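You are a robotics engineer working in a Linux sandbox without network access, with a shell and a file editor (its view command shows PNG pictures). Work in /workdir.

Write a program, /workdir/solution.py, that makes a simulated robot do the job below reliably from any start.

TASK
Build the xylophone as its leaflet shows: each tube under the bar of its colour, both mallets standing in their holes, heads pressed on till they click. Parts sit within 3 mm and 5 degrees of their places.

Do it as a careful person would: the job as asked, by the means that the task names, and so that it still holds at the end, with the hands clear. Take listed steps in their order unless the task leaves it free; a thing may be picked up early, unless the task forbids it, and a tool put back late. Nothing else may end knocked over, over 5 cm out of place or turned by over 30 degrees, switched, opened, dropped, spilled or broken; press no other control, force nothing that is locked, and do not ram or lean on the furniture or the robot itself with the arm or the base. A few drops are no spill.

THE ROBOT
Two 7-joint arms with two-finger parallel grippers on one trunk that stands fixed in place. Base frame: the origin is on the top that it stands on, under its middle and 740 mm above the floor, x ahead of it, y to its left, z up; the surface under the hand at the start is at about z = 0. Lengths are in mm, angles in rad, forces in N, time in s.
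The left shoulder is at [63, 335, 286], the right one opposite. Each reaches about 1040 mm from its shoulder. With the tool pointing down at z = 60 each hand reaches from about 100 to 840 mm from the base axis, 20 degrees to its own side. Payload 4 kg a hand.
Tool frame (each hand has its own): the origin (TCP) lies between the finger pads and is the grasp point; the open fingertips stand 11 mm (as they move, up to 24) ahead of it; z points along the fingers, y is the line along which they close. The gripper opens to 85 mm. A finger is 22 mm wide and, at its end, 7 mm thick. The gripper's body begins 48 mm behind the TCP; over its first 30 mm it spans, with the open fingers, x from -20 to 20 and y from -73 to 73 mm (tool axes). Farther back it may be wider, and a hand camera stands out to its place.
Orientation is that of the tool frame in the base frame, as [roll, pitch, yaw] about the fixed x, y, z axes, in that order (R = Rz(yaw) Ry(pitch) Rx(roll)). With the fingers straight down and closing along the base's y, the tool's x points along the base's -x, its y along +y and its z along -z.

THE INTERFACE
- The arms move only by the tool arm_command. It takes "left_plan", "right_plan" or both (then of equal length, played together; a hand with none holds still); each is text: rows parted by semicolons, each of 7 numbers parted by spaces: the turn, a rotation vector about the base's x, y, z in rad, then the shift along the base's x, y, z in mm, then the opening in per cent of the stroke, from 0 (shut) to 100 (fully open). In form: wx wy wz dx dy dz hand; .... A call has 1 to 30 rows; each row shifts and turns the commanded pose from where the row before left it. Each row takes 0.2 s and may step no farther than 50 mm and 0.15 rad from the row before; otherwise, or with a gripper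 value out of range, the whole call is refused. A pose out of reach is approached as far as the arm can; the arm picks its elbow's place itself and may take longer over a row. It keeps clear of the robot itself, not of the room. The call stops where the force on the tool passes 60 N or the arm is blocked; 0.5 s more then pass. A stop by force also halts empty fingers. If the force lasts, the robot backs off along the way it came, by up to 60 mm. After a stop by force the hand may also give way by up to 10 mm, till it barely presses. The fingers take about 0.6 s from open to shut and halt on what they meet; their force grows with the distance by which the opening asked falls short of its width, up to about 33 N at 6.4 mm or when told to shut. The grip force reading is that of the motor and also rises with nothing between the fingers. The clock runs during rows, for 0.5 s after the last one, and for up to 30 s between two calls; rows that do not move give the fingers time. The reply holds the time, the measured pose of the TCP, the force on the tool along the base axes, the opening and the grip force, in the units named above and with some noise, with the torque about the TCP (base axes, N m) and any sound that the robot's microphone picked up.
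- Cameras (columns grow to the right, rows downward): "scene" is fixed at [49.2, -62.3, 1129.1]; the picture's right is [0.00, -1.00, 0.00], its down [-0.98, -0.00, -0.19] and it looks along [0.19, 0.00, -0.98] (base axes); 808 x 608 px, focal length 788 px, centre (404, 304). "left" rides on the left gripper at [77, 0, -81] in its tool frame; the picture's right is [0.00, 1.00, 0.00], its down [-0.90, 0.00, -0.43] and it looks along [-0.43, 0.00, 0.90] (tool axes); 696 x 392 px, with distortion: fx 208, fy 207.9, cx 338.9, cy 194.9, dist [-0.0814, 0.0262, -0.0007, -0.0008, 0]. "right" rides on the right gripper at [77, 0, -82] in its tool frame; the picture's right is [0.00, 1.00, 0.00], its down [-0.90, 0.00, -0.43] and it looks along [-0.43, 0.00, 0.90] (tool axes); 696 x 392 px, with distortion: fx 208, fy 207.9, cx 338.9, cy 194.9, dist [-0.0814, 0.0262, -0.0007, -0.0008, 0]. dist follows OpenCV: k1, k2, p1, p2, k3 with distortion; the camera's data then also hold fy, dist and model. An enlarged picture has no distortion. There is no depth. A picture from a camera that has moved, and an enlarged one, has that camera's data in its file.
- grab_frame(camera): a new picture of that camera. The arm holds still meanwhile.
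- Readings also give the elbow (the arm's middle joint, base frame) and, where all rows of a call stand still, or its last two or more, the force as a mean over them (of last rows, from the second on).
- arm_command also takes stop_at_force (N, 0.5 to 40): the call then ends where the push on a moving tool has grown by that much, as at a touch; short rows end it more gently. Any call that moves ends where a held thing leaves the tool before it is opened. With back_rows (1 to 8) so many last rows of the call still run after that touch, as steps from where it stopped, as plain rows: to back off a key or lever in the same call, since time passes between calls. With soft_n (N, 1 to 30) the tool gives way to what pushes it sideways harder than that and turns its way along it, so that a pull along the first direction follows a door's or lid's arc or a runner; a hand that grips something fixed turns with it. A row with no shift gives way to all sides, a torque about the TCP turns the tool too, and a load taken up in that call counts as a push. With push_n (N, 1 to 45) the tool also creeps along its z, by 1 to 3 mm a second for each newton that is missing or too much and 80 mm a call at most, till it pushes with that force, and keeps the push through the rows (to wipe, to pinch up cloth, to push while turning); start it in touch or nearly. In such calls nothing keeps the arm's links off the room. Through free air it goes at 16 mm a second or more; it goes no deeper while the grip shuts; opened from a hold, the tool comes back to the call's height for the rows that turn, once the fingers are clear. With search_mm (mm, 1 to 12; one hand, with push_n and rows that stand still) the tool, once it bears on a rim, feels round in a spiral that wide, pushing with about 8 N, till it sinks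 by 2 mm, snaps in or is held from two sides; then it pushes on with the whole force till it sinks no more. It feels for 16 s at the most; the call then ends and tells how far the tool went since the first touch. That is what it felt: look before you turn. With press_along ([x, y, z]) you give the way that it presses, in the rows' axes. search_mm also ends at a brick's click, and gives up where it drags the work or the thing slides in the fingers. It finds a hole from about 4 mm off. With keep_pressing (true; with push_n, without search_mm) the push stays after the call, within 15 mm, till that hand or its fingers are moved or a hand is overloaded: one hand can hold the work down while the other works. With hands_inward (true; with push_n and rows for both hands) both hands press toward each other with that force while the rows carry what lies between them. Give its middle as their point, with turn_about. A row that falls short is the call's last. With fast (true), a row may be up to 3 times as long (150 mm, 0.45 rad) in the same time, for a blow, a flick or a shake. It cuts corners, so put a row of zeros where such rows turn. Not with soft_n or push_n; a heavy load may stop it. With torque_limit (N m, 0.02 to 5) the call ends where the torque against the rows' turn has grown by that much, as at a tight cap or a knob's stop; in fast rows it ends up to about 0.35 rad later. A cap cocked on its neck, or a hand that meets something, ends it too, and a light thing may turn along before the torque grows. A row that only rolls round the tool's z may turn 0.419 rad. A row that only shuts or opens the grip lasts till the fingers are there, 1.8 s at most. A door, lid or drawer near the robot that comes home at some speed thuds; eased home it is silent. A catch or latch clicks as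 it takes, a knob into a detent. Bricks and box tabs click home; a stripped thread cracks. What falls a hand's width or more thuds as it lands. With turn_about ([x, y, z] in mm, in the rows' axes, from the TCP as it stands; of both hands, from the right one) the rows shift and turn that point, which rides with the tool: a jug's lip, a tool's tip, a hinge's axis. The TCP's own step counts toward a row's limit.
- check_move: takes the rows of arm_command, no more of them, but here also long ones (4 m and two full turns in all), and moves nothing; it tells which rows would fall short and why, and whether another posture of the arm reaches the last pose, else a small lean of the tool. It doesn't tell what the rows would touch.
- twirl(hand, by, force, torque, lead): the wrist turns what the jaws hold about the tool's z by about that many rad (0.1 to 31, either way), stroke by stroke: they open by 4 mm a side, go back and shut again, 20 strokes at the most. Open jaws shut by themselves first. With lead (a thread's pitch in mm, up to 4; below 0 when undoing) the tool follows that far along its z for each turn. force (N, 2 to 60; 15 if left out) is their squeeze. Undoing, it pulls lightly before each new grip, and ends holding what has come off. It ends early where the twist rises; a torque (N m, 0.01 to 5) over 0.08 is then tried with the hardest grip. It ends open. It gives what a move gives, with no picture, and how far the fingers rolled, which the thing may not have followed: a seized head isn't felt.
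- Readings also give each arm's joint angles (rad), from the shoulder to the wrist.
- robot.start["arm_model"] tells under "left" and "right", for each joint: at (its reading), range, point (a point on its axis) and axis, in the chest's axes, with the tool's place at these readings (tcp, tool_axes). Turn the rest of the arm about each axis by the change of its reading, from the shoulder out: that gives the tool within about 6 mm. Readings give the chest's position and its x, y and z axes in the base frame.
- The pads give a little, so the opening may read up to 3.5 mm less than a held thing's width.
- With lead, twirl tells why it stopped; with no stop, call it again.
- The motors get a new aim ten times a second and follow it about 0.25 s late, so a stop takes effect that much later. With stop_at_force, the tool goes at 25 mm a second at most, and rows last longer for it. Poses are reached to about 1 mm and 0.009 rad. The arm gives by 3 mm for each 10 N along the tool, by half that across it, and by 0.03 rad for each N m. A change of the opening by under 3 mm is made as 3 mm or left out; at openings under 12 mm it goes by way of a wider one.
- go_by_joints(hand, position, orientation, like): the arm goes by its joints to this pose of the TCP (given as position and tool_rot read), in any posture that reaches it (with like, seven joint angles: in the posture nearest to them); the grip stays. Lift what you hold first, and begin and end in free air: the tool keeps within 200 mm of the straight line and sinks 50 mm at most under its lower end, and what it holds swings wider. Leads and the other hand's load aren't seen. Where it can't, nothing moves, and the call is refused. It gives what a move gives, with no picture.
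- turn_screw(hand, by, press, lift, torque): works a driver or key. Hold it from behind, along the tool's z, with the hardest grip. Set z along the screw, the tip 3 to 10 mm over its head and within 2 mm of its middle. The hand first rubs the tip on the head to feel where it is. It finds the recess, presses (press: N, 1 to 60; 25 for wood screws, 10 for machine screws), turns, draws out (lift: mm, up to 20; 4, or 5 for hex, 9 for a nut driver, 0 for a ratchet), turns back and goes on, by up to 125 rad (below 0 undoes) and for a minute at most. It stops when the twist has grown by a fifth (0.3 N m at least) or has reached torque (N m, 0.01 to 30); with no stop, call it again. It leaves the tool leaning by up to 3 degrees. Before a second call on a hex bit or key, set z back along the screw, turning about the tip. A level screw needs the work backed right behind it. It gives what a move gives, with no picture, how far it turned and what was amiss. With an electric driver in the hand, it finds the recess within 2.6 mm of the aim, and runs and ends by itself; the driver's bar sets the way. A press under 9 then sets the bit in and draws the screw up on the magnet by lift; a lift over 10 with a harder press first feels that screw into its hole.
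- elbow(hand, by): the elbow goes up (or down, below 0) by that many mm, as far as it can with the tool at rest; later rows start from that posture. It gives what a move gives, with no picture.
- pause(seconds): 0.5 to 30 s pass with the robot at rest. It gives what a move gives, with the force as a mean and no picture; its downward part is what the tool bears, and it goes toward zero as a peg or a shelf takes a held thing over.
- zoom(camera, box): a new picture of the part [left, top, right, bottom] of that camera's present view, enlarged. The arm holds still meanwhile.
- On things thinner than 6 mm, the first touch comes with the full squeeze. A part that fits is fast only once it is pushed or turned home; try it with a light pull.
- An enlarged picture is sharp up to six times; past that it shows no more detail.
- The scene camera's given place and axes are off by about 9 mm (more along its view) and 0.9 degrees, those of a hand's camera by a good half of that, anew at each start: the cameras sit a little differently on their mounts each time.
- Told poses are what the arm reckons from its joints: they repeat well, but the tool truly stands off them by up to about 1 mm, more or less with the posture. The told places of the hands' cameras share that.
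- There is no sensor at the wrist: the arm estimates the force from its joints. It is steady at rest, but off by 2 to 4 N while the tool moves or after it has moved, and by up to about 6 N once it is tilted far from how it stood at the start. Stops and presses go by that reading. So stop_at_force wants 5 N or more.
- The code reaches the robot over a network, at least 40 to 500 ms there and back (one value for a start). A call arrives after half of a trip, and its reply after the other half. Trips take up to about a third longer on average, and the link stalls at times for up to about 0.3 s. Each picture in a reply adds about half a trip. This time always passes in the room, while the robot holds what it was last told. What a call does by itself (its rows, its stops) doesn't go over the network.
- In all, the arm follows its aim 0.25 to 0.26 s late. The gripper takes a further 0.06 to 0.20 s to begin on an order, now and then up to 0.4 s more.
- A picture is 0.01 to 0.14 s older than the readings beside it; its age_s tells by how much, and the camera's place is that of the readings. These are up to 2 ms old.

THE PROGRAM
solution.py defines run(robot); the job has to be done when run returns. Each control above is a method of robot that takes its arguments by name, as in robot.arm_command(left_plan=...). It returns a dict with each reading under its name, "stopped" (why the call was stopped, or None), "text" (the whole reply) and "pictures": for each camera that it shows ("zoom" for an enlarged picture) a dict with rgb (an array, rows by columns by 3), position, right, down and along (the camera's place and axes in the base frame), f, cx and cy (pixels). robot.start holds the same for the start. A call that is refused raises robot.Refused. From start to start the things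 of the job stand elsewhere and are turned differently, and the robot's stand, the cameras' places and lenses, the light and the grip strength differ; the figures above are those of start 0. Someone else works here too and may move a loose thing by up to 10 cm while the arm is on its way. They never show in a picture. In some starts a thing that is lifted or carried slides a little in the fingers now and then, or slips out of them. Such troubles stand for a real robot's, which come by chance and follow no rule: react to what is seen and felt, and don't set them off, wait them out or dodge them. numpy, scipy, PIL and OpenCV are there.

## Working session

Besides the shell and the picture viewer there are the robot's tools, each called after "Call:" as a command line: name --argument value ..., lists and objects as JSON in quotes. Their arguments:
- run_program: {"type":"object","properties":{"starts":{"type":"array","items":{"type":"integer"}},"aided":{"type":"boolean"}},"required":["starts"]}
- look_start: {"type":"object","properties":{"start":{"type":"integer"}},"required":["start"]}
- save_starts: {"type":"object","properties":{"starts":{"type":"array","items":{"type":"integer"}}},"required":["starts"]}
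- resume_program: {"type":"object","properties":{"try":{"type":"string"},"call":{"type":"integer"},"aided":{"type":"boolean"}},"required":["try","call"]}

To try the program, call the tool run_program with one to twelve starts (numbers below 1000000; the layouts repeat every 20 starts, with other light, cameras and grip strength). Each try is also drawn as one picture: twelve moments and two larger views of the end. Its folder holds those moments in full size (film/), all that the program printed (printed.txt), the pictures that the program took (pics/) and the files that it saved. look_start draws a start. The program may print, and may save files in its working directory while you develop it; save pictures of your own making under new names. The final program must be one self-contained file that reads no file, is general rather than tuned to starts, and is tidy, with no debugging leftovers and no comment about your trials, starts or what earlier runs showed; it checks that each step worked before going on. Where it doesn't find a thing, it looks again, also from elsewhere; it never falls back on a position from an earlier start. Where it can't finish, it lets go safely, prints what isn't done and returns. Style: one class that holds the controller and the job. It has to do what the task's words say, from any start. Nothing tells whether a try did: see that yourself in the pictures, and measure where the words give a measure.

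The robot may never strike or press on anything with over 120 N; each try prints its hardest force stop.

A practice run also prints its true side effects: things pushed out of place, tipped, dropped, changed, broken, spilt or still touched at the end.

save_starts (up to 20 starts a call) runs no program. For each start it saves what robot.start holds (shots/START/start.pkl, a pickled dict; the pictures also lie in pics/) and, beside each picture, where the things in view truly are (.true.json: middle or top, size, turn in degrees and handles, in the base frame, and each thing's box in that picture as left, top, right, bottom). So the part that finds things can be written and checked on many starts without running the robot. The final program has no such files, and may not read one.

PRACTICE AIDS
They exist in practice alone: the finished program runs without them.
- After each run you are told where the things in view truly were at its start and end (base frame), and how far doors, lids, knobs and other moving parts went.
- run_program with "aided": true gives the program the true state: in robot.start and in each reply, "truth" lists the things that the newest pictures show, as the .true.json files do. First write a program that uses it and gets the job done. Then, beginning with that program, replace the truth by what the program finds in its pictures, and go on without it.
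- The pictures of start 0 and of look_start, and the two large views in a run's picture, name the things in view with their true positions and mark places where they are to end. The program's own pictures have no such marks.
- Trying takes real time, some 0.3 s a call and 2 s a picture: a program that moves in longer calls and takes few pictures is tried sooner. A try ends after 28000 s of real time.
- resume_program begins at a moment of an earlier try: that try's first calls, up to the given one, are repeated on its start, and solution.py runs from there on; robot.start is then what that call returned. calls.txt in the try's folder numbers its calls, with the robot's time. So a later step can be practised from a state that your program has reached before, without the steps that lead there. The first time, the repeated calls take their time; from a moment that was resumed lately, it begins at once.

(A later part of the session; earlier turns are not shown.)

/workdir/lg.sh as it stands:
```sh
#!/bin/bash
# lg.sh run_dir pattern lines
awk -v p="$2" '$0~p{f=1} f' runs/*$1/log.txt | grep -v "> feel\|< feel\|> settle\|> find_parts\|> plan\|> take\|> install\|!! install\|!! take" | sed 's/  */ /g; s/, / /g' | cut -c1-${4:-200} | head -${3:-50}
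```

Call:
run_program --starts '[141,143,145,148,149,152,153,157,158,159,154,142]' --aided true

```text
start 141: the program ran to its end; ended at 632 s after 369 calls; force stops 0; side effects: none; picture: runs/014_start141/film.png
truly, at the start (base frame, mm): red resonator tube middle [463.0, -208.0, 37.0], turned -100.0 degrees; red-dot bar middle [214.0, 34.0, 6.0], turned 0.0 degrees; orange resonator tube middle [207.0, -371.0, 33.0], turned -45.0 degrees; orange-dot bar middle [392.0, 172.0, 6.0], turned -87.0 degrees; yellow resonator tube middle [495.0, -140.0, 29.0], turned -11.0 degrees; yellow-dot bar middle [403.0, 396.0, 6.0], turned -68.0 degrees; green resonator tube middle [364.0, -234.0, 24.0], turned -124.0 degrees; green-dot bar middle [384.0, 228.0, 6.0], turned -90.0 degrees; blue resonator tube middle [188.0, -255.0, 21.0], turned -62.0 degrees; blue-dot bar middle [425.0, 297.0, 6.0], turned -70.0 degrees; mallet stick middle [429.0, -338.0, 19.0], turned -121.0 degrees; mallet stick middle [404.0, -380.0, 19.0], turned -121.0 degrees; mallet head middle [486.0, -78.0, 12.0], turned -133.0 degrees; mallet head middle [301.0, -184.0, 12.0], turned -170.0 degrees; xylophone leaflet middle [627.0, 3.0, 133.0], turned -89.0 degrees; xylophone frame middle [378.0, -10.0, 57.0], turned -90.0 degrees
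truly, at the end (base frame, mm): red resonator tube middle [377.0, 94.0, 51.0], turned -105.0 degrees; red-dot bar middle [378.0, 94.0, 100.0], turned 90.0 degrees; orange resonator tube middle [378.0, 53.0, 55.0], turned -31.0 degrees; orange-dot bar middle [379.0, 52.0, 100.0], turned -91.0 degrees; yellow resonator tube middle [378.0, 11.0, 59.0], turned -25.0 degrees; yellow-dot bar middle [378.0, 11.0, 100.0], turned -90.0 degrees; green resonator tube middle [378.0, -31.0, 64.0], turned -120.0 degrees; green-dot bar middle [378.0, -32.0, 100.0], turned -90.0 degrees; blue resonator tube middle [378.0, -73.0, 67.0], turned -16.0 degrees; blue-dot bar middle [377.0, -73.0, 100.0], turned -90.0 degrees; mallet stick middle [345.0, -125.0, 116.0], turned 179.0 degrees; mallet stick middle [409.0, -126.0, 116.0], turned 153.0 degrees; mallet head middle [409.0, -126.0, 199.0], turned 106.0 degrees; mallet head middle [346.0, -125.0, 199.0], turned -44.0 degrees; yellow plug middle [223.0, 624.0, 6.0], turned 148.0 degrees; brown pizza-style box right front ear middle [127.0, -601.0, 2.0], turned to -0.0 degrees (shut 90.0, open 0.0)
truly, parts that move: brown pizza-style box right front ear turns from 90 (shut) to 0 (open) degrees: -0 at the start, -0 to -0 on the way, -0 at the end; brown pizza-style box right side turns from 90 (shut) to 0 (open) degrees: 0 at the start, 0 to 0 on the way, 0 at the end; brown pizza-style box left front ear turns from 90 (shut) to 0 (open) degrees: -0 at the start, -0 to -0 on the way, -0 at the end; brown pizza-style box front wall turns from 90 (shut) to 0 (open) degrees: -0 at the start, -0 to -0 on the way, -0 at the end; brown pizza-style box wall top turns from 90 (shut) to 0 (open) degrees: -0 at the start, -0 to -0 on the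 way, -0 at the end; brown pizza-style box inner wall turns from 90 (shut) to 0 (open) degrees: -0 at the start, -0 to -0 on the way, -0 at the end
The xylophone is built.

start 143: the program ran to its end; ended at 590 s after 378 calls; force stops 0; side effects: none; picture: runs/014_start143/film.png
truly, at the start (base frame, mm): red resonator tube middle [149.0, -619.0, 37.0], turned -51.0 degrees; red-dot bar middle [305.0, -104.0, 6.0], turned -94.0 degrees; orange resonator tube middle [219.0, -479.0, 33.0], turned -8.0 degrees; orange-dot bar middle [262.0, -227.0, 6.0], turned -99.0 degrees; yellow resonator tube middle [297.0, -644.0, 29.0], turned -96.0 degrees; yellow-dot bar middle [370.0, 31.0, 6.0], turned 86.0 degrees; green resonator tube middle [198.0, -298.0, 24.0], turned -127.0 degrees; green-dot bar middle [348.0, -167.0, 6.0], turned -91.0 degrees; blue resonator tube middle [247.0, -645.0, 21.0], turned 78.0 degrees; blue-dot bar middle [362.0, -39.0, 6.0], turned -84.0 degrees; mallet stick middle [463.0, -754.0, 19.0], turned -106.0 degrees; mallet stick middle [450.0, -801.0, 19.0], turned -106.0 degrees; mallet head middle [350.0, -742.0, 12.0], turned 97.0 degrees; mallet head middle [213.0, -593.0, 12.0], turned -57.0 degrees; brown pizza-style box inner wall middle [195.0, -941.0, 2.0], turned to -0.0 degrees (shut 90.0, open 0.0); brown pizza-style box wall top middle [195.0, -970.0, 2.0], turned to -0.0 degrees (shut 90.0, open 0.0)
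truly, at the end (base frame, mm): red resonator tube middle [328.0, -305.0, 51.0], turned 81.0 degrees; red-dot bar middle [329.0, -305.0, 100.0], turned -90.0 degrees; orange resonator tube middle [328.0, -347.0, 55.0], turned -40.0 degrees; orange-dot bar middle [329.0, -348.0, 100.0], turned -90.0 degrees; yellow resonator tube middle [328.0, -389.0, 59.0], turned -109.0 degrees; yellow-dot bar middle [329.0, -389.0, 100.0], turned 90.0 degrees; green resonator tube middle [328.0, -431.0, 64.0], turned -109.0 degrees; green-dot bar middle [328.0, -431.0, 100.0], turned -90.0 degrees; blue resonator tube middle [328.0, -473.0, 67.0], turned 93.0 degrees; blue-dot bar middle [329.0, -473.0, 100.0], turned -90.0 degrees; mallet stick middle [463.0, -753.0, 19.0], turned -106.0 degrees; mallet stick middle [449.0, -801.0, 19.0], turned -106.0 degrees; mallet head middle [350.0, -742.0, 12.0], turned 97.0 degrees; mallet head middle [213.0, -593.0, 12.0], turned -57.0 degrees
truly, parts that move: brown pizza-style box inner wall turns from 90 (shut) to 0 (open) degrees: -0 at the start, -0 to -0 on the way, -0 at the end; brown pizza-style box wall top turns from 90 (shut) to 0 (open) degrees: -0 at the start, -0 to -0 on the way, -0 at the end
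Setback: the frame is not where it was.
Setback: the frame is not where it was.
Setback: the frame is not where it was.
Setback: the frame is not where it was.
Setback: the frame is not where it was.
Setback: the frame is not where it was.
Setback: the frame is not where it was.
Setback: the frame is not where it was.
Not in place: mallet stick, mallet stick, mallet head, mallet head.

start 145: the program ran to its end; ended at 617 s after 417 calls; force stops 0; side effects: none; picture: runs/014_start145/film.png
truly, at the start (base frame, mm): red resonator tube middle [371.0, -429.0, 37.0], turned 104.0 degrees; red-dot bar middle [365.0, 277.0, 6.0], turned -96.0 degrees; orange resonator tube middle [488.0, -29.0, 33.0], turned 65.0 degrees; orange-dot bar middle [221.0, -55.0, 6.0], turned -163.0 degrees; yellow resonator tube middle [552.0, -192.0, 29.0], turned 12.0 degrees; yellow-dot bar middle [428.0, 406.0, 6.0], turned -83.0 degrees; green resonator tube middle [139.0, -172.0, 24.0], turned -146.0 degrees; green-dot bar middle [310.0, 204.0, 6.0], turned -100.0 degrees; blue resonator tube middle [418.0, -229.0, 21.0], turned -104.0 degrees; blue-dot bar middle [417.0, 338.0, 6.0], turned -96.0 degrees; mallet stick middle [408.0, -326.0, 19.0], turned -90.0 degrees; mallet stick middle [408.0, -374.0, 19.0], turned -90.0 degrees; mallet head middle [356.0, -218.0, 12.0], turned 37.0 degrees; mallet head middle [254.0, -195.0, 12.0], turned -9.0 degrees; stick rest middle [408.0, -350.0, 10.0], turned -90.0 degrees; xylophone frame middle [378.0, -10.0, 57.0], turned -90.0 degrees
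truly, at the end (base frame, mm): red resonator tube middle [378.0, 95.0, 51.0], turned -179.0 degrees; red-dot bar middle [378.0, 95.0, 100.0], turned -90.0 degrees; orange resonator tube middle [377.0, 53.0, 55.0], turned 106.0 degrees; orange-dot bar middle [378.0, 53.0, 100.0], turned 90.0 degrees; yellow resonator tube middle [379.0, 12.0, 59.0], turned 16.0 degrees; yellow-dot bar middle [379.0, 11.0, 100.0], turned -90.0 degrees; green resonator tube middle [378.0, -31.0, 64.0], turned -120.0 degrees; green-dot bar middle [379.0, -31.0, 100.0], turned -90.0 degrees; blue resonator tube middle [379.0, -73.0, 67.0], turned -75.0 degrees; blue-dot bar middle [379.0, -73.0, 100.0], turned -91.0 degrees; mallet stick middle [410.0, -124.0, 116.0], turned -162.0 degrees; mallet stick middle [346.0, -125.0, 116.0], turned 151.0 degrees; mallet head middle [410.0, -124.0, 199.0], turned 55.0 degrees; mallet head middle [346.0, -124.0, 199.0], turned 21.0 degrees; brown pizza-style box right front ear middle [127.0, -601.0, 2.0], turned to -0.0 degrees (shut 90.0, open 0.0); brown pizza-style box right side middle [127.0, -703.0, 2.0], turned to 0.0 degrees (shut 90.0, open 0.0)
truly, parts that move: brown pizza-style box right front ear turns from 90 (shut) to 0 (open) degrees: -0 at the start, -0 to -0 on the way, -0 at the end; brown pizza-style box right side turns from 90 (shut) to 0 (open) degrees: 0 at the start, 0 to 0 on the way, 0 at the end; brown pizza-style box left front ear turns from 90 (shut) to 0 (open) degrees: -0 at the start, -0 to -0 on the way, -0 at the end; brown pizza-style box front wall turns from 90 (shut) to 0 (open) degrees: -0 at the start, -0 to -0 on the way, -0 at the end; brown pizza-style box wall top turns from 90 (shut) to 0 (open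) degrees: -0 at the start, -0 to -0 on the way, -0 at the end; brown pizza-style box inner wall turns from 90 (shut) to 0 (open) degrees: -0 at the start, -0 to -0 on the way, -0 at the end
The xylophone is built.

start 148: the program ran to its end; ended at 555 s after 379 calls; force stops 0; side effects: none; picture: runs/014_start148/film.png
truly, at the start (base frame, mm): red resonator tube middle [200.0, -675.0, 37.0], turned -89.0 degrees; red-dot bar middle [384.0, -7.0, 6.0], turned -88.0 degrees; orange resonator tube middle [392.0, -512.0, 33.0], turned 80.0 degrees; orange-dot bar middle [219.0, -128.0, 6.0], turned 98.0 degrees; yellow resonator tube middle [267.0, -499.0, 29.0], turned -160.0 degrees; yellow-dot bar middle [357.0, 128.0, 6.0], turned -87.0 degrees; green resonator tube middle [173.0, -266.0, 24.0], turned -142.0 degrees; green-dot bar middle [353.0, -60.0, 6.0], turned -87.0 degrees; blue resonator tube middle [318.0, -715.0, 21.0], turned 59.0 degrees; blue-dot bar middle [349.0, 61.0, 6.0], turned -89.0 degrees; mallet stick middle [357.0, -602.0, 19.0], turned -79.0 degrees; mallet stick middle [366.0, -650.0, 19.0], turned -80.0 degrees; mallet head middle [448.0, -708.0, 12.0], turned -100.0 degrees; mallet head middle [230.0, -599.0, 12.0], turned 44.0 degrees; stick rest middle [361.0, -626.0, 10.0], turned -80.0 degrees; xylophone leaflet middle [582.0, -310.0, 133.0], turned -90.0 degrees
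truly, at the end (base frame, mm): red resonator tube middle [328.0, -205.0, 51.0], turned 30.0 degrees; red-dot bar middle [329.0, -205.0, 100.0], turned -90.0 degrees; orange resonator tube middle [328.0, -248.0, 55.0], turned 165.0 degrees; orange-dot bar middle [328.0, -247.0, 100.0], turned 90.0 degrees; yellow resonator tube middle [328.0, -289.0, 59.0], turned -166.0 degrees; yellow-dot bar middle [329.0, -288.0, 100.0], turned -90.0 degrees; green resonator tube middle [328.0, -331.0, 64.0], turned 175.0 degrees; green-dot bar middle [328.0, -331.0, 100.0], turned -90.0 degrees; blue resonator tube middle [327.0, -373.0, 67.0], turned 104.0 degrees; blue-dot bar middle [328.0, -373.0, 100.0], turned -90.0 degrees; mallet stick middle [296.0, -424.0, 116.0], turned 27.0 degrees; mallet stick middle [359.0, -425.0, 116.0], turned 65.0 degrees; mallet head middle [296.0, -424.0, 199.0], turned -71.0 degrees; mallet head middle [360.0, -425.0, 199.0], turned 91.0 degrees; brown pizza-style box inner wall middle [195.0, -841.0, 2.0], turned to -0.0 degrees (shut 90.0, open 0.0); stick rest middle [361.0, -625.0, 10.0], turned -80.0 degrees
truly, parts that move: brown pizza-style box inner wall turns from 90 (shut) to 0 (open) degrees: -0 at the start, -0 to -0 on the way, -0 at the end; brown pizza-style box left front ear turns from 90 (shut) to 0 (open) degrees: -0 at the start, -0 to -0 on the way, -0 at the end
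Setback: the orange bar slipped out.
The xylophone is built.

start 149: the program ran to its end; ended at 724 s after 437 calls; force stops 0; side effects: none; picture: runs/014_start149/film.png
truly, at the start (base frame, mm): red resonator tube middle [603.0, -375.0, 37.0], turned -6.0 degrees; red-dot bar middle [298.0, 192.0, 6.0], turned -84.0 degrees; orange resonator tube middle [164.0, -371.0, 33.0], turned 152.0 degrees; orange-dot bar middle [159.0, -22.0, 6.0], turned 1.0 degrees; yellow resonator tube middle [421.0, -333.0, 29.0], turned -3.0 degrees; yellow-dot bar middle [486.0, 319.0, 6.0], turned -93.0 degrees; green resonator tube middle [241.0, -73.0, 24.0], turned 29.0 degrees; green-dot bar middle [375.0, 85.0, 6.0], turned -110.0 degrees; blue resonator tube middle [267.0, -313.0, 21.0], turned -92.0 degrees; blue-dot bar middle [394.0, 265.0, 6.0], turned -86.0 degrees; mallet stick middle [428.0, -429.0, 19.0], turned -76.0 degrees; mallet stick middle [440.0, -477.0, 19.0], turned -76.0 degrees; mallet head middle [168.0, -245.0, 12.0], turned 31.0 degrees; mallet head middle [331.0, -333.0, 12.0], turned 117.0 degrees; xylophone leaflet middle [615.0, -112.0, 133.0], turned -91.0 degrees; xylophone frame middle [378.0, -110.0, 57.0], turned -90.0 degrees
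truly, at the end (base frame, mm): red-dot bar middle [378.0, -5.0, 100.0], turned -90.0 degrees; orange resonator tube middle [378.0, -47.0, 55.0], turned -105.0 degrees; orange-dot bar middle [378.0, -47.0, 100.0], turned -90.0 degrees; yellow resonator tube middle [378.0, -89.0, 59.0], turned 55.0 degrees; yellow-dot bar middle [377.0, -90.0, 100.0], turned -90.0 degrees; green resonator tube middle [378.0, -130.0, 64.0], turned 44.0 degrees; green-dot bar middle [377.0, -131.0, 100.0], turned -90.0 degrees; blue resonator tube middle [378.0, -173.0, 67.0], turned -145.0 degrees; blue-dot bar middle [377.0, -172.0, 100.0], turned -90.0 degrees; mallet stick middle [409.0, -225.0, 116.0], turned 162.0 degrees; mallet stick middle [346.0, -225.0, 116.0], turned 151.0 degrees; mallet head middle [168.0, -245.0, 12.0], turned 31.0 degrees; mallet head middle [409.0, -225.0, 199.0], turned 131.0 degrees; brown pizza-style box right front ear middle [127.0, -701.0, 2.0], turned to -0.0 degrees (shut 90.0, open 0.0); brown pizza-style box inner wall middle [245.0, -641.0, 2.0], turned to -0.0 degrees (shut 90.0, open 0.0); brown pizza-style box wall top middle [245.0, -670.0, 2.0], turned to -0.0 degrees (shut 90.0, open 0.0)
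truly, parts that move: brown pizza-style box right front ear turns from 90 (shut) to 0 (open) degrees: -0 at the start, -0 to -0 on the way, -0 at the end; brown pizza-style box inner wall turns from 90 (shut) to 0 (open) degrees: -0 at the start, -0 to -0 on the way, -0 at the end; brown pizza-style box left front ear turns from 90 (shut) to 0 (open) degrees: -0 at the start, -0 to -0 on the way, -0 at the end; brown pizza-style box wall top turns from 90 (shut) to 0 (open) degrees: -0 at the start, -0 to -0 on the way, -0 at the end
Setback: the blue tube is not where it was.
Setback: the blue bar slipped out.
Setback: the left hand did not get there.
Setback: the left hand did not get there.
Setback: the left hand did not get there.
Setback: the left hand did not get there.
Setback: the left hand did not get there.
Setback: the left hand did not get there.
Setback: the left hand did not get there.
Setback: the left hand did not get there.
Not in place: mallet head.

start 152: the program ran to its end; ended at 314 s after 187 calls; force stops 0; side effects: none; picture: runs/014_start152/film.png
truly, at the start (base frame, mm): red resonator tube middle [183.0, -208.0, 37.0], turned 95.0 degrees; red-dot bar middle [329.0, 197.0, 6.0], turned 95.0 degrees; orange resonator tube middle [229.0, -439.0, 33.0], turned -84.0 degrees; orange-dot bar middle [341.0, 66.0, 6.0], turned -95.0 degrees; yellow resonator tube middle [191.0, -303.0, 29.0], turned -40.0 degrees; yellow-dot bar middle [451.0, 319.0, 6.0], turned -79.0 degrees; green resonator tube middle [250.0, -254.0, 24.0], turned -134.0 degrees; green-dot bar middle [365.0, 132.0, 6.0], turned -92.0 degrees; blue resonator tube middle [488.0, -295.0, 21.0], turned -96.0 degrees; blue-dot bar middle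 [398.0, 249.0, 6.0], turned -89.0 degrees; mallet stick middle [432.0, -428.0, 19.0], turned -83.0 degrees; mallet stick middle [438.0, -476.0, 19.0], turned -83.0 degrees; mallet head middle [241.0, -136.0, 12.0], turned 157.0 degrees; mallet head middle [420.0, -337.0, 12.0], turned -137.0 degrees; xylophone leaflet middle [627.0, -86.0, 133.0], turned -89.0 degrees; xylophone frame middle [378.0, -110.0, 57.0], turned -90.0 degrees
truly, at the end (base frame, mm): red resonator tube middle [378.0, -4.0, 51.0], turned 108.0 degrees; red-dot bar middle [329.0, 197.0, 6.0], turned 95.0 degrees; orange resonator tube middle [378.0, -47.0, 55.0], turned -7.0 degrees; orange-dot bar middle [341.0, 66.0, 6.0], turned -95.0 degrees; yellow resonator tube middle [289.0, -309.0, 29.0], turned -39.0 degrees; yellow-dot bar middle [451.0, 319.0, 6.0], turned -79.0 degrees; green resonator tube middle [378.0, -131.0, 64.0], turned -118.0 degrees; green-dot bar middle [365.0, 132.0, 6.0], turned -92.0 degrees; blue resonator tube middle [378.0, -174.0, 67.0], turned -67.0 degrees; blue-dot bar middle [398.0, 249.0, 6.0], turned -89.0 degrees; mallet stick middle [432.0, -428.0, 19.0], turned -83.0 degrees; mallet stick middle [438.0, -476.0, 19.0], turned -83.0 degrees; mallet head middle [241.0, -136.0, 12.0], turned 157.0 degrees; mallet head middle [420.0, -337.0, 12.0], turned -137.0 degrees; xylophone frame middle [378.0, -110.0, 57.0], turned -90.0 degrees; stick rest middle [435.0, -452.0, 10.0], turned -83.0 degrees
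truly, parts that move: brown pizza-style box right front ear turns from 90 (shut) to 0 (open) degrees: -0 at the start, -0 to -0 on the way, -0 at the end; brown pizza-style box inner wall turns from 90 (shut) to 0 (open) degrees: -0 at the start, -0 to -0 on the way, -0 at the end; brown pizza-style box left front ear turns from 90 (shut) to 0 (open) degrees: -0 at the start, -0 to -0 on the way, -0 at the end
Setback: it found no way there; nothing moved.
Setback: the yellow tube is not where it was.
Setback: the left hand did not get there.
Setback: the left hand did not get there.
Setback: the left hand did not get there.
Setback: the left hand did not get there.
Setback: the left hand did not get there.
Setback: the left hand did not get there.
Setback: the left hand did not get there.
Not in place: yellow tube, red bar, orange bar, yellow bar, green bar, blue bar, mallet stick, mallet stick, mallet head, mallet head.

start 153: the program ran to its end; ended at 648 s after 390 calls; force stops 0; side effects: none; picture: runs/014_start153/film.png
truly, at the start (base frame, mm): red resonator tube middle [434.0, -199.0, 37.0], turned -28.0 degrees; red-dot bar middle [419.0, 301.0, 6.0], turned -89.0 degrees; orange resonator tube middle [487.0, -93.0, 33.0], turned 131.0 degrees; orange-dot bar middle [201.0, 99.0, 6.0], turned -61.0 degrees; yellow resonator tube middle [169.0, -140.0, 29.0], turned 32.0 degrees; yellow-dot bar middle [364.0, 423.0, 6.0], turned -83.0 degrees; green resonator tube middle [230.0, -107.0, 24.0], turned 178.0 degrees; green-dot bar middle [290.0, 234.0, 6.0], turned -84.0 degrees; blue resonator tube middle [372.0, -326.0, 21.0], turned 12.0 degrees; blue-dot bar middle [371.0, 360.0, 6.0], turned -88.0 degrees; mallet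 stick middle [510.0, -332.0, 19.0], turned -88.0 degrees; mallet stick middle [512.0, -380.0, 19.0], turned -88.0 degrees; mallet head middle [278.0, -275.0, 12.0], turned 76.0 degrees; mallet head middle [341.0, -197.0, 12.0], turned 46.0 degrees; xylophone frame middle [378.0, -10.0, 57.0], turned -90.0 degrees; xylophone leaflet middle [630.0, 9.0, 133.0], turned -90.0 degrees
truly, at the end (base frame, mm): red resonator tube middle [378.0, 95.0, 51.0], turned 16.0 degrees; red-dot bar middle [379.0, 96.0, 100.0], turned -90.0 degrees; orange resonator tube middle [378.0, 53.0, 55.0], turned 163.0 degrees; orange-dot bar middle [379.0, 54.0, 100.0], turned -90.0 degrees; yellow resonator tube middle [378.0, 11.0, 59.0], turned 26.0 degrees; yellow-dot bar middle [379.0, 11.0, 100.0], turned -90.0 degrees; green resonator tube middle [378.0, -31.0, 64.0], turned -150.0 degrees; green-dot bar middle [379.0, -31.0, 100.0], turned -91.0 degrees; blue resonator tube middle [378.0, -73.0, 67.0], turned 44.0 degrees; blue-dot bar middle [379.0, -74.0, 100.0], turned -90.0 degrees; mallet stick middle [410.0, -125.0, 116.0], turned 56.0 degrees; mallet stick middle [513.0, -380.0, 19.0], turned -88.0 degrees; mallet head middle [278.0, -275.0, 12.0], turned 76.0 degrees; mallet head middle [341.0, -197.0, 12.0], turned 46.0 degrees; yellow plug middle [223.0, 624.0, 6.0], turned 148.0 degrees; brown pizza-style box right front ear middle [127.0, -601.0, 2.0], turned to -0.0 degrees (shut 90.0, open 0.0)
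truly, parts that move: brown pizza-style box right front ear turns from 90 (shut) to 0 (open) degrees: -0 at the start, -0 to -0 on the way, -0 at the end; brown pizza-style box right side turns from 90 (shut) to 0 (open) degrees: 0 at the start, 0 to 0 on the way, 0 at the end; brown pizza-style box left front ear turns from 90 (shut) to 0 (open) degrees: -0 at the start, -0 to -0 on the way, -0 at the end; brown pizza-style box front wall turns from 90 (shut) to 0 (open) degrees: -0 at the start, -0 to -0 on the way, -0 at the end; brown pizza-style box wall top turns from 90 (shut) to 0 (open) degrees: -0 at the start, -0 to -0 on the way, -0 at the end; brown pizza-style box inner wall turns from 90 (shut) to 0 (open) degrees: -0 at the start, -0 to -0 on the way, -0 at the end
Setback: the green tube is not where it was.
Setback: the frame is not where it was.
Setback: the frame is not where it was.
Setback: the frame is not where it was.
Setback: the frame is not where it was.
Setback: the frame is not where it was.
Setback: the frame is not where it was.
Setback: the frame is not where it was.
Setback: the frame is not where it was.
Not in place: mallet stick, mallet head, mallet head.

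start 157: the program ran to its end; ended at 554 s after 396 calls; force stops 0; side effects: none; picture: runs/014_start157/film.png
truly, at the start (base frame, mm): red resonator tube middle [505.0, -246.0, 37.0], turned 76.0 degrees; red-dot bar middle [446.0, 293.0, 6.0], turned -94.0 degrees; orange resonator tube middle [489.0, 40.0, 33.0], turned 148.0 degrees; orange-dot bar middle [221.0, 162.0, 6.0], turned -87.0 degrees; yellow resonator tube middle [231.0, 6.0, 29.0], turned 109.0 degrees; yellow-dot bar middle [309.0, 435.0, 6.0], turned -94.0 degrees; green resonator tube middle [118.0, -220.0, 24.0], turned 98.0 degrees; green-dot bar middle [388.0, 227.0, 6.0], turned -95.0 degrees; blue resonator tube middle [373.0, -222.0, 21.0], turned -46.0 degrees; blue-dot bar middle [368.0, 371.0, 6.0], turned -98.0 degrees; mallet stick middle [405.0, -306.0, 19.0], turned -87.0 degrees; mallet stick middle [407.0, -354.0, 19.0], turned -88.0 degrees; mallet head middle [495.0, -79.0, 12.0], turned 43.0 degrees; mallet head middle [498.0, -152.0, 12.0], turned -118.0 degrees; xylophone leaflet middle [634.0, -29.0, 133.0], turned -90.0 degrees; stick rest middle [406.0, -330.0, 10.0], turned -88.0 degrees
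truly, at the end (base frame, mm): red resonator tube middle [378.0, 95.0, 51.0], turned 121.0 degrees; red-dot bar middle [377.0, 94.0, 100.0], turned -90.0 degrees; orange resonator tube middle [378.0, 53.0, 55.0], turned 118.0 degrees; orange-dot bar middle [378.0, 54.0, 100.0], turned -90.0 degrees; yellow resonator tube middle [377.0, 11.0, 59.0], turned 105.0 degrees; yellow-dot bar middle [378.0, 11.0, 100.0], turned -90.0 degrees; green resonator tube middle [378.0, -31.0, 64.0], turned 39.0 degrees; green-dot bar middle [377.0, -31.0, 100.0], turned -90.0 degrees; blue resonator tube middle [377.0, -73.0, 67.0], turned -15.0 degrees; blue-dot bar middle [377.0, -73.0, 100.0], turned -89.0 degrees; mallet stick middle [410.0, -125.0, 116.0], turned 177.0 degrees; mallet stick middle [345.0, -125.0, 116.0], turned 154.0 degrees; mallet head middle [410.0, -125.0, 199.0], turned 118.0 degrees; mallet head middle [345.0, -125.0, 199.0], turned -116.0 degrees; brown pizza-style box right front ear middle [127.0, -601.0, 2.0], turned to -0.0 degrees (shut 90.0, open 0.0); yellow plug middle [223.0, 624.0, 6.0], turned 148.0 degrees
truly, parts that move: brown pizza-style box right front ear turns from 90 (shut) to 0 (open) degrees: -0 at the start, -0 to -0 on the way, -0 at the end; brown pizza-style box right side turns from 90 (shut) to 0 (open) degrees: 0 at the start, 0 to 0 on the way, 0 at the end; brown pizza-style box left front ear turns from 90 (shut) to 0 (open) degrees: -0 at the start, -0 to -0 on the way, -0 at the end; brown pizza-style box front wall turns from 90 (shut) to 0 (open) degrees: -0 at the start, -0 to -0 on the way, -0 at the end; brown pizza-style box wall top turns from 90 (shut) to 0 (open) degrees: -0 at the start, -0 to -0 on the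 way, -0 at the end
The xylophone is built.

start 158: the program ran to its end; ended at 533 s after 389 calls; force stops 0; side effects: none; picture: runs/014_start158/film.png
truly, at the start (base frame, mm): red resonator tube middle [220.0, -579.0, 37.0], turned -120.0 degrees; red-dot bar middle [414.0, -66.0, 6.0], turned -94.0 degrees; orange resonator tube middle [432.0, -294.0, 33.0], turned 137.0 degrees; orange-dot bar middle [348.0, -175.0, 6.0], turned -91.0 degrees; yellow resonator tube middle [528.0, -613.0, 29.0], turned -107.0 degrees; yellow-dot bar middle [399.0, 84.0, 6.0], turned -87.0 degrees; green resonator tube middle [454.0, -767.0, 24.0], turned -32.0 degrees; green-dot bar middle [366.0, -122.0, 6.0], turned -86.0 degrees; blue resonator tube middle [373.0, -583.0, 21.0], turned 74.0 degrees; blue-dot bar middle [242.0, -6.0, 6.0], turned -84.0 degrees; mallet stick middle [382.0, -654.0, 19.0], turned -92.0 degrees; mallet stick middle [380.0, -702.0, 19.0], turned -93.0 degrees; mallet head middle [274.0, -549.0, 12.0], turned -103.0 degrees; mallet head middle [429.0, -512.0, 12.0], turned -32.0 degrees; xylophone frame middle [328.0, -360.0, 57.0], turned -90.0 degrees; xylophone leaflet middle [582.0, -360.0, 133.0], turned -90.0 degrees
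truly, at the end (base frame, mm): red resonator tube middle [329.0, -255.0, 51.0], turned 1.0 degrees; red-dot bar middle [329.0, -256.0, 100.0], turned -90.0 degrees; orange resonator tube middle [329.0, -297.0, 55.0], turned -164.0 degrees; orange-dot bar middle [329.0, -298.0, 100.0], turned -90.0 degrees; yellow resonator tube middle [328.0, -339.0, 59.0], turned -104.0 degrees; yellow-dot bar middle [329.0, -338.0, 100.0], turned -90.0 degrees; green resonator tube middle [328.0, -381.0, 64.0], turned -30.0 degrees; green-dot bar middle [329.0, -381.0, 100.0], turned -90.0 degrees; blue resonator tube middle [329.0, -423.0, 67.0], turned 105.0 degrees; blue-dot bar middle [328.0, -423.0, 100.0], turned -90.0 degrees; mallet stick middle [360.0, -475.0, 116.0], turned 50.0 degrees; mallet stick middle [296.0, -475.0, 116.0], turned 5.0 degrees; mallet head middle [296.0, -476.0, 199.0], turned -72.0 degrees; mallet head middle [360.0, -475.0, 199.0], turned -32.0 degrees
truly, parts that move: brown pizza-style box left front ear turns from 90 (shut) to 0 (open) degrees: -0 at the start, -0 to -0 on the way, -0 at the end
Setback: the orange bar is not where it was.
The xylophone is built.

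start 159: the program ran to its end; ended at 584 s after 394 calls; force stops 0; side effects: none; picture: runs/014_start159/film.png
truly, at the start (base frame, mm): red resonator tube middle [347.0, -208.0, 37.0], turned 143.0 degrees; red-dot bar middle [377.0, 293.0, 6.0], turned -92.0 degrees; orange resonator tube middle [219.0, 57.0, 33.0], turned 89.0 degrees; orange-dot bar middle [494.0, 86.0, 6.0], turned 10.0 degrees; yellow resonator tube middle [194.0, -271.0, 29.0], turned 144.0 degrees; yellow-dot bar middle [418.0, 417.0, 6.0], turned -86.0 degrees; green resonator tube middle [285.0, -279.0, 24.0], turned -34.0 degrees; green-dot bar middle [214.0, 181.0, 6.0], turned 70.0 degrees; blue resonator tube middle [157.0, -117.0, 21.0], turned -37.0 degrees; blue-dot bar middle [406.0, 354.0, 6.0], turned -80.0 degrees; mallet stick middle [461.0, -294.0, 19.0], turned -108.0 degrees; mallet stick middle [446.0, -340.0, 19.0], turned -108.0 degrees; mallet head middle [421.0, -221.0, 12.0], turned 159.0 degrees; mallet head middle [265.0, -344.0, 12.0], turned 165.0 degrees; stick rest middle [453.0, -317.0, 10.0], turned -108.0 degrees; xylophone leaflet middle [634.0, 37.0, 133.0], turned -90.0 degrees
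truly, at the end (base frame, mm): red resonator tube middle [379.0, 95.0, 51.0], turned 141.0 degrees; red-dot bar middle [379.0, 94.0, 100.0], turned -90.0 degrees; orange resonator tube middle [378.0, 53.0, 55.0], turned 89.0 degrees; orange-dot bar middle [379.0, 53.0, 100.0], turned -91.0 degrees; yellow resonator tube middle [379.0, 11.0, 59.0], turned 161.0 degrees; yellow-dot bar middle [379.0, 11.0, 100.0], turned -90.0 degrees; green resonator tube middle [378.0, -31.0, 64.0], turned 0.0 degrees; green-dot bar middle [377.0, -31.0, 100.0], turned -90.0 degrees; blue resonator tube middle [379.0, -73.0, 67.0], turned 13.0 degrees; blue-dot bar middle [378.0, -74.0, 100.0], turned -90.0 degrees; mallet stick middle [410.0, -125.0, 116.0], turned -167.0 degrees; mallet stick middle [347.0, -124.0, 116.0], turned 151.0 degrees; mallet head middle [410.0, -125.0, 199.0], turned 163.0 degrees; mallet head middle [347.0, -124.0, 199.0], turned -163.0 degrees; yellow plug middle [223.0, 624.0, 6.0], turned 148.0 degrees; brown pizza-style box right front ear middle [127.0, -601.0, 2.0], turned to -0.0 degrees (shut 90.0, open 0.0)
truly, parts that move: brown pizza-style box right front ear turns from 90 (shut) to 0 (open) degrees: -0 at the start, -0 to -0 on the way, -0 at the end; brown pizza-style box right side turns from 90 (shut) to 0 (open) degrees: 0 at the start, 0 to 0 on the way, 0 at the end; brown pizza-style box left front ear turns from 90 (shut) to 0 (open) degrees: -0 at the start, -0 to -0 on the way, -0 at the end; brown pizza-style box front wall turns from 90 (shut) to 0 (open) degrees: -0 at the start, -0 to -0 on the way, -0 at the end; brown pizza-style box wall top turns from 90 (shut) to 0 (open) degrees: -0 at the start, -0 to -0 on the way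, -0 at the end; brown pizza-style box inner wall turns from 90 (shut) to 0 (open) degrees: -0 at the start, -0 to -0 on the way, -0 at the end
The xylophone is built.

start 154: the program ran to its end; ended at 451 s after 307 calls; force stops 0; side effects: none; picture: runs/014_start154/film.png
truly, at the start (base frame, mm): red resonator tube middle [437.0, -755.0, 37.0], turned -68.0 degrees; red-dot bar middle [246.0, -169.0, 6.0], turned 89.0 degrees; orange resonator tube middle [369.0, -719.0, 33.0], turned 77.0 degrees; orange-dot bar middle [252.0, -277.0, 6.0], turned -94.0 degrees; yellow resonator tube middle [75.0, -511.0, 29.0], turned 173.0 degrees; yellow-dot bar middle [322.0, -44.0, 6.0], turned -90.0 degrees; green resonator tube middle [-4.0, -602.0, 24.0], turned 108.0 degrees; green-dot bar middle [269.0, -219.0, 6.0], turned -91.0 degrees; blue resonator tube middle [113.0, -561.0, 21.0], turned -95.0 degrees; blue-dot bar middle [135.0, -87.0, 6.0], turned 103.0 degrees; mallet stick middle [213.0, -752.0, 19.0], turned -119.0 degrees; mallet stick middle [190.0, -795.0, 19.0], turned -119.0 degrees; mallet head middle [333.0, -820.0, 12.0], turned -154.0 degrees; mallet head middle [311.0, -673.0, 12.0], turned 2.0 degrees; stick rest middle [201.0, -774.0, 10.0], turned -119.0 degrees; xylophone frame middle [228.0, -460.0, 57.0], turned -90.0 degrees
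truly, at the end (base frame, mm): red resonator tube middle [228.0, -354.0, 51.0], turned -5.0 degrees; red-dot bar middle [227.0, -354.0, 110.0], turned 92.0 degrees; orange resonator tube middle [229.0, -397.0, 55.0], turned 64.0 degrees; orange-dot bar middle [229.0, -396.0, 100.0], turned -90.0 degrees; yellow resonator tube middle [229.0, -438.0, 59.0], turned 170.0 degrees; yellow-dot bar middle [229.0, -438.0, 100.0], turned -90.0 degrees; green resonator tube middle [-4.0, -602.0, 24.0], turned 108.0 degrees; green-dot bar middle [228.0, -480.0, 100.0], turned -90.0 degrees; blue resonator tube middle [228.0, -523.0, 67.0], turned -140.0 degrees; blue-dot bar middle [229.0, -522.0, 100.0], turned 90.0 degrees; mallet stick middle [213.0, -752.0, 19.0], turned -119.0 degrees; mallet stick middle [190.0, -795.0, 19.0], turned -119.0 degrees; mallet head middle [333.0, -820.0, 12.0], turned -154.0 degrees; mallet head middle [311.0, -673.0, 12.0], turned 2.0 degrees; xylophone frame middle [228.0, -460.0, 57.0], turned -90.0 degrees; stick rest middle [201.0, -774.0, 10.0], turned -119.0 degrees
Setback: the red bar does not sit.
Setback: there is no grip on the red bar.
Setback: there is no grip on the red bar.
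Setback: there is no grip on the red bar.
Setback: there is no grip on the red bar.
Setback: there is no grip on the red bar.
Setback: there is no grip on the red bar.
Setback: there is no grip on the red bar.
Not in place: red bar, mallet stick, mallet stick, mallet head, mallet head.

start 142: the program ran to its end; ended at 526 s after 351 calls; force stops 0; side effects: none; picture: runs/014_start142/film.png
truly, at the start (base frame, mm): red resonator tube middle [211.0, -265.0, 37.0], turned -58.0 degrees; red-dot bar middle [337.0, 283.0, 6.0], turned -81.0 degrees; orange resonator tube middle [240.0, -34.0, 33.0], turned 11.0 degrees; orange-dot bar middle [151.0, 26.0, 6.0], turned 156.0 degrees; yellow resonator tube middle [318.0, -237.0, 29.0], turned 141.0 degrees; yellow-dot bar middle [439.0, 428.0, 6.0], turned -100.0 degrees; green resonator tube middle [422.0, -221.0, 24.0], turned 175.0 degrees; green-dot bar middle [381.0, 205.0, 6.0], turned 96.0 degrees; blue resonator tube middle [477.0, 109.0, 21.0], turned -98.0 degrees; blue-dot bar middle [540.0, 280.0, 6.0], turned 100.0 degrees; mallet stick middle [346.0, -335.0, 19.0], turned -58.0 degrees; mallet stick middle [371.0, -376.0, 19.0], turned -59.0 degrees; mallet head middle [213.0, -112.0, 12.0], turned -29.0 degrees; mallet head middle [277.0, 101.0, 12.0], turned 4.0 degrees; stick rest middle [358.0, -355.0, 10.0], turned -58.0 degrees; xylophone frame middle [378.0, -10.0, 57.0], turned -90.0 degrees
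truly, at the end (base frame, mm): red resonator tube middle [379.0, 95.0, 51.0], turned -45.0 degrees; red-dot bar middle [379.0, 96.0, 100.0], turned -90.0 degrees; orange resonator tube middle [378.0, 53.0, 55.0], turned 15.0 degrees; orange-dot bar middle [379.0, 54.0, 100.0], turned -90.0 degrees; yellow resonator tube middle [378.0, 11.0, 59.0], turned 78.0 degrees; yellow-dot bar middle [379.0, 12.0, 100.0], turned -90.0 degrees; green resonator tube middle [378.0, -30.0, 64.0], turned -171.0 degrees; green-dot bar middle [379.0, -30.0, 100.0], turned 90.0 degrees; blue resonator tube middle [378.0, -73.0, 67.0], turned -131.0 degrees; blue-dot bar middle [379.0, -74.0, 100.0], turned 90.0 degrees; mallet stick middle [346.0, -125.0, 116.0], turned 176.0 degrees; mallet stick middle [410.0, -124.0, 116.0], turned 152.0 degrees; mallet head middle [346.0, -125.0, 199.0], turned -58.0 degrees; mallet head middle [277.0, 101.0, 12.0], turned 4.0 degrees; brown pizza-style box right front ear middle [127.0, -601.0, 2.0], turned to -0.0 degrees (shut 90.0, open 0.0); yellow plug middle [223.0, 624.0, 6.0], turned 148.0 degrees
truly, parts that move: brown pizza-style box right front ear turns from 90 (shut) to 0 (open) degrees: -0 at the start, -0 to -0 on the way, -0 at the end; brown pizza-style box right side turns from 90 (shut) to 0 (open) degrees: 0 at the start, 0 to 0 on the way, 0 at the end; brown pizza-style box left front ear turns from 90 (shut) to 0 (open) degrees: -0 at the start, -0 to -0 on the way, -0 at the end; brown pizza-style box front wall turns from 90 (shut) to 0 (open) degrees: -0 at the start, -0 to -0 on the way, -0 at the end; brown pizza-style box wall top turns from 90 (shut) to 0 (open) degrees: -0 at the start, -0 to -0 on the way, -0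 at the end; brown pizza-style box inner wall turns from 90 (shut) to 0 (open) degrees: -0 at the start, -0 to -0 on the way, -0 at the end
Setback: the mallet head is not where it was.
Setback: there is no grip on the mallet head.
Setback: there is no grip on the mallet head.
Setback: there is no grip on the mallet head.
Setback: there is no grip on the mallet head.
Setback: there is no grip on the mallet head.
Setback: there is no grip on the mallet head.
Setback: there is no grip on the mallet head.
Not in place: mallet head.
```

```bash
cd /workdir; ./lg.sh 014_start143 "> insert mallet stick" 22 200; echo; ./lg.sh 014_start153 "!! insert.*frame is not" 1;  grep -B12 -m1 "!! insert.*frame is not" runs/014_start153/log.txt | sed 's/  */ /g' | cut -c1-170
```

```text
 412.7 > insert mallet stick
 412.7 > travel <354.3 -544.5 236.2|0 57>
 412.7 #282 arm r 22 [354.1 -544.2 236.0] F [6.6 -3.7 -1.7] gap 6.8 q -1.4 1.1 -0.4 1.4 -0.6 1.9 -0.7 
 418.1 TRUE mallet stick [463.0 -753.0 19.0] -106.0 90
 418.1 TRUE mallet stick [359.0 -526.0 216.0] -25.0 0
 418.1 fit measure_grip stick view77 at [ 356.8 -525.9 130. ] d [0.003 0.01 0. ] [-1.6 0.4 0. ] agree 0.97 0.76
 418.1 fit measure_grip stick view77 at [ 356.6 -526.8 130.1] d [-0.008 0.013 0. ] [-1.8 -0.5 0.1] agree 0.98 0.76
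 418.1 fit measure_grip stick view77 at [ 355.6 -530.6 129.8] d [ 0.067 -0.008 -0.001] [ 0.6 7.9 -0.8] agree 0.92 0.77
 418.1 fit measure_grip stick view77 at [ 357.1 -524.9 130. ] d [-0.096 0.037 0.001] [ -4.7 -10.7 -0.8] agree 0.97 0.76
 418.1 fit measure_grip stick view77 at [ 352.9 -541.2 131.3] d [ 0.09 -0.017 -0.001] [ 1.4 10.3 -1.8] agree 0.83 0.75
 418.1 fit measure_grip stick view77 at [ 359.7 -515.1 131.2] d [-0.123 0.043 0.002] [ -5.6 -13.9 -2.3] agree 0.89 0.75
 418.1 fit follow_frame frame view77 at [ 325.7 -406.6 -0.3] d [ 0. -0. -0.001] [-2.6 4.3 0. ] agree 0.79 0.23
 418.1 #284 arm r 3 [351.0 -540.9 198.4] F [8.9 -5.7 -1.5] gap 6.8 q -1.4 1.2 -0.4 1.4 -0.6 1.8 -0.6 
 419.8 TRUE mallet stick [357.0 -523.0 179.0] -25.0 1
 419.8 fit measure_grip stick view78 at [ 355.4 -522.2 93. ] d [-0. -0. -0.] [ 0. -0. 0.] agree 0.97 0.76
 419.8 fit measure_grip stick view78 at [ 355.6 -521.4 93.3] d [ 0.003 -0. 0. ] [0.2 0.8 0.3] agree 1.00 0.76
 419.8 fit measure_grip stick view78 at [ 354.7 -525. 94.2] d [ 0.082 -0.022 0.001] [2.6 9.4 0.5] agree 0.97 0.77
 419.8 fit measure_grip stick view78 at [ 355.8 -520.3 93.1] d [-0.089 0.026 -0.001] [ -2.9 -10.3 -0.8] agree 1.00 0.76
 419.8 fit measure_grip stick view78 at [ 351.8 -536.1 93.4] d [ 0.102 -0.029 0.001] [ 3.3 11.3 -2.7] agree 0.83 0.73
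 419.8 fit measure_grip stick view78 at [ 358.9 -509.2 93.6] d [-0.106 0.028 -0.001] [ -3.3 -12.1 -2.8] agree 0.83 0.74
 419.8 fit follow_frame frame view78 at [ 326.8 -406.1 -0.3] d [-0. 0. -0.] [ 1.1 0.5 -0. ] agree 0.34 0.38
 419.8 !! insert RuntimeError('the frame is not where it was')

 525.0 !! insert RuntimeError('the frame is not where it was')
 523.0 fit measure_grip stick view88 at [ 355.2 -140.7 132.1] d [0.071 0.035 0.001] [-3.8 8.1 -2.4] agree 0.83 0.75
 523.0 fit measure_grip stick view88 at [ 338.3 -110.9 132.8] d [-0.068 -0.043 -0.001] [ 5. -7.6 -2.2] agree 0.92 0.71
 523.0 fit follow_frame frame view88 at [379.4 -10.9 0.3] d [ 0. 0. -0.] [-0. -0.5 0. ] agree 0.69 0.35
 523.0 #324 arm r 3 [355.7, -142.8, 205.3] F [2.3, 1.9, -0.3] gap 6.7 q -0.4 0.9 -0.4 1.8 -0.7 1.4 -0.6 
 525.0 TRUE mallet stick [347.0, -127.0, 181.0] 20.0 0
 525.0 fit measure_grip stick view89 at [ 346.6 -126.1 95. ] d [ 0. -0. 0.] [-0. -0. 0.] agree 0.99 0.72
 525.0 fit measure_grip stick view89 at [ 346.7 -126.3 95. ] d [0.001 0. 0. ] [ 0.1 -0.1 0. ] agree 0.99 0.72
 525.0 fit measure_grip stick view89 at [ 347. -127. 95.3] d [ 0.089 0.05 -0. ] [-5.8 10.2 -0.3] agree 0.99 0.72
 525.0 fit measure_grip stick view89 at [ 346.3 -125.7 94.8] d [-0.089 -0.05 0. ] [ 6. -10.6 -1.1] agree 0.99 0.72
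 525.0 fit measure_grip stick view89 at [ 355.2 -141. 95. ] d [0.072 0.039 0. ] [-4.4 8. -2.9] agree 0.81 0.74
 525.0 fit measure_grip stick view89 at [ 337.8 -110.8 96.9] d [-0.065 -0.035 0.001] [ 4.1 -7.5 -1.8] agree 0.88 0.70
 525.0 fit follow_frame frame view89 at [379.7 -11.1 0.3] d [-0. -0. -0.001] [ 0.3 -0.3 -0. ] agree 0.42 0.48
 525.0 !! insert RuntimeError('the frame is not where it was')
```

```bash
cd /workdir && for r in 149 152; do echo == $r; grep -B9 -A8 -m1 "!! travel.*did not get" runs/014_start$r/log.txt | sed 's/  */ /g; s/, / /g' | cut -c1-330; done; head -30 runs/014_start152/log.txt | sed 's/  */ /g; s/, / /g' | cut -c1-250
```

```text
== 149
 673.2 > take mallet head
 673.2 > plan mallet head
 673.2 < plan {hand=left take={tool=<166.1 -243.1 33.1|-75 0> gap=45.00 room=0.00 cost=0.00} leave={tool=<346.2 -224.0 220.6|-74 0> goal=<346.2 -224.0 187.6|0 57> drop=0 cost=0.54} cost=1.54 aside=False}
 673.2 > travel <150.0 -650.0 400.0|-74 0>
 673.2 #408 arm r 20 [149.7 -649.8 399.2] F [0.6 1.0 0.0] gap 37.6 q -0.7 0.0 0.6 1.5 -0.0 1.6 0.0 
 680.4 > travel <166.1 -243.1 153.1|-75 0>
 680.4 #410 arm l 30 [162.8 -57.5 204.1] F [1.6 1.5 0.8] gap 85.2 q 0.9 0.4 -0.5 1.8 0.2 1.0 -0.3 
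 687.6 #411 arm l 13 [166.1 -243.2 266.3] F [2.2 0.6 1.2] gap 85.2 q 1.2 0.7 -0.4 1.0 0.3 1.5 -0.2 
 690.4 #412 arm l 4 [166.1 -243.2 266.0] F [2.1 0.8 1.1] gap 85.2 q 1.2 0.7 -0.4 1.0 0.3 1.5 -0.2 
 691.4 !! travel RuntimeError('the left hand did not get there')
 691.4 !! take RuntimeError('the left hand did not get there')
 691.4 > choose [mallet head]
 691.4 > plan mallet head
 691.4 < plan {hand=left take={tool=<166.1 -243.1 33.1|-75 0> gap=45.00 room=0.00 cost=0.00} leave={tool=<346.2 -224.0 220.6|-74 0> goal=<346.2 -224.0 187.6|0 57> drop=0 cost=0.54} cost=0.54 aside=False}
 691.4 < choose mallet head
 691.4 > take mallet head
 691.4 > plan mallet head
 691.4 < plan {hand=left take={tool=<166.1 -243.1 33.1|-75 0> gap=45.00 room=0.00 cost=0.00} leave={tool=<346.2 -224.0 220.6|-74 0> goal=<346.2 -224.0 187.6|0 57> drop=0 cost=0.54} cost=0.54 aside=False}
== 152
 286.9 #158 arm l 4 [190.7 -302.7 125.8] F [-2.6 -1.7 -1.1] gap 50.4 q 1.4 1.0 0.0 0.9 -0.0 1.3 0.5 
 288.4 #159 arm l 4 [190.9 -302.7 196.4] F [-0.5 0.7 -0.8] gap 50.4 q 1.4 0.9 -0.0 0.8 0.0 1.5 0.5 
 290.0 !! take RuntimeError('the yellow tube is not where it was')
 290.0 > look_for yellow tube
 290.0 #160 arm l 1 [190.9 -302.8 196.3] F [-0.5 0.7 -0.9] gap 85.2 q 1.4 0.9 -0.0 0.8 0.0 1.5 0.5 
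 291.4 > travel <186.0 -194.3 272.7|-78 20>
 291.4 check left hand would fall short: row 1 2 (row 1: the arm would meet the other arm; short by 101.0 mm and 0.0 rad; another posture of the arm reaches the last pose)
 291.4 #162 arm l 6 [190.8 -302.7 230.1] F [0.1 -0.2 -0.9] gap 85.2 q 1.4 0.9 -0.0 0.7 0.0 1.6 0.5 
 293.4 #163 arm l 5 [190.7 -302.3 233.9] F [-1.3 0.2 -1.0] gap 85.2 q 1.4 0.9 -0.0 0.7 0.0 1.6 0.5 
 295.1 !! travel RuntimeError('the left hand did not get there')
 295.1 !! look_for RuntimeError('the left hand did not get there')
 295.1 > look_for yellow tube
 295.1 #164 arm l 1 [190.8 -302.3 234.0] F [-1.3 0.2 -1.0] gap 85.2 q 1.4 0.9 -0.0 0.7 0.0 1.6 0.5 
 296.1 > travel <186.0 -194.3 272.7|-78 20>
 296.1 check left hand would fall short: row 1 (row 1: the arm would meet the other arm; short by 91.0 mm and 0.0 rad; another posture of the arm reaches the last pose)
 296.1 #166 arm l 5 [190.8 -302.2 241.9] F [-0.3 -0.5 -1.2] gap 85.2 q 1.4 0.9 -0.0 0.6 0.0 1.6 0.5 
 297.4 #167 arm l 5 [190.8 -302.2 241.6] F [-0.3 -0.5 -1.2] gap 85.2 q 1.4 0.9 -0.0 0.6 0.0 1.6 0.5 
 298.3 !! travel RuntimeError('the left hand did not get there')
 0.0 #1 arm l 3 [419.8 38.0 410.2] F [-1.3 -2.2 -1.4] gap 85.2 q 0.6 0.4 -0.2 1.1 0.1 1.7 2.4 
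 1.3 #2 arm r 2 [346.2 -303.0 409.9] F [-0.4 -0.8 0.3] gap 85.2 q 1.9 -0.5 1.1 1.6 0.5 1.8 2.4 
 2.5 > go_by_joints <150.0 650.0 400.0|74 0>
 2.5 #3 go_ l 1 [149.8 649.8 400.1] F [-1.9 0.2 -1.7] gap 85.2 q -1.1 0.0 0.2 1.5 -0.0 1.6 0.0 
 10.3 > go_by_joints <150.0 -650.0 400.0|-74 0>
 10.3 #4 go_ r 1 [150.0 -650.2 400.3] F [1.7 -1.8 0.7] gap 85.2 q -1.2 0.0 0.1 1.5 -0.0 1.6 0.0 
 19.3 > survey
 19.3 #5 arm l 1 [150.0 649.9 400.1] F [-1.9 0.2 -1.8] gap 85.2 q -1.1 0.0 0.2 1.5 -0.0 1.6 0.0 
 20.2 > travel <330.0 380.0 390.0|0 12>
 20.2 #7 arm l 18 [330.1 380.4 390.2] F [-1.1 1.4 -0.7] gap 85.2 q -0.4 0.1 -0.3 1.5 0.0 1.7 0.1 
 24.9 > travel <400.0 380.0 390.0|0 14>
 24.9 #10 arm l 7 [399.9 380.3 390.0] F [-0.6 -2.2 -2.0] gap 85.2 q -0.5 -0.1 -0.2 1.7 -0.1 1.3 0.2 
 27.8 > travel <400.0 60.0 390.0|0 14>
 27.8 #13 arm l 11 [399.6 59.5 390.1] F [0.8 -1.1 -1.0] gap 85.2 q 0.1 0.2 -0.9 1.4 0.4 1.4 -1.0 
 31.5 > travel <330.0 60.0 390.0|0 12>
 31.5 #16 arm l 9 [329.8 60.5 390.4] F [-0.7 -1.4 -1.2] gap 85.2 q 0.1 0.4 -0.9 1.3 0.1 1.7 -1.0 
 34.8 > travel <150.0 650.0 400.0|74 0>
 34.8 #19 arm l 25 [149.5 650.1 399.5] F [-3.2 -0.2 -1.2] gap 85.2 q -1.2 0.0 0.1 1.5 -0.0 1.6 0.0 
 41.2 #20 arm r 1 [150.1 -650.1 400.2] F [1.9 -1.6 0.8] gap 85.2 q -1.2 0.0 0.1 1.5 -0.0 1.6 0.0 
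 42.2 > travel <330.0 -620.0 390.0|0 12>
 42.2 #22 arm r 15 [330.4 -620.2 389.6] F [-0.1 -0.7 -0.2] gap 85.2 q -0.9 0.3 -0.2 1.2 0.2 1.8 0.7 
 46.3 > travel <400.0 -620.0 390.0|0 14>
 46.3 #25 arm r 7 [400.0 -620.4 389.5] F [-0.8 -0.4 -1.1] gap 85.2 q -1.0 0.2 -0.2 1.4 -0.1 1.4 0.8 
 49.1 > travel <400.0 -280.0 390.0|0 14>
 49.1 #28 arm r 12 [399.7 -279.9 390.3] F [-0.3 -0.5 0.2] gap 85.2 q -0.7 -0.1 -0.7 1.7 -0.1 1.3 -0.0 
 53.0 > travel <330.0 -280.0 390.0|0 12>
 53.0 #31 arm r 7 [329.6 -280.2 390.8] F [1.0 -2.1 -0.1] gap 85.2 q -0.6 0.1 -0.8 1.5 0.0 1.7 -0.2 
 55.8 < survey [view0,view1,view2,view3,view4,view5,view6,view7]
 55.8 > find_frame [view0,view1,view2,view3,view4,view5,view6,view7]
 55.8 < find_frame True
```

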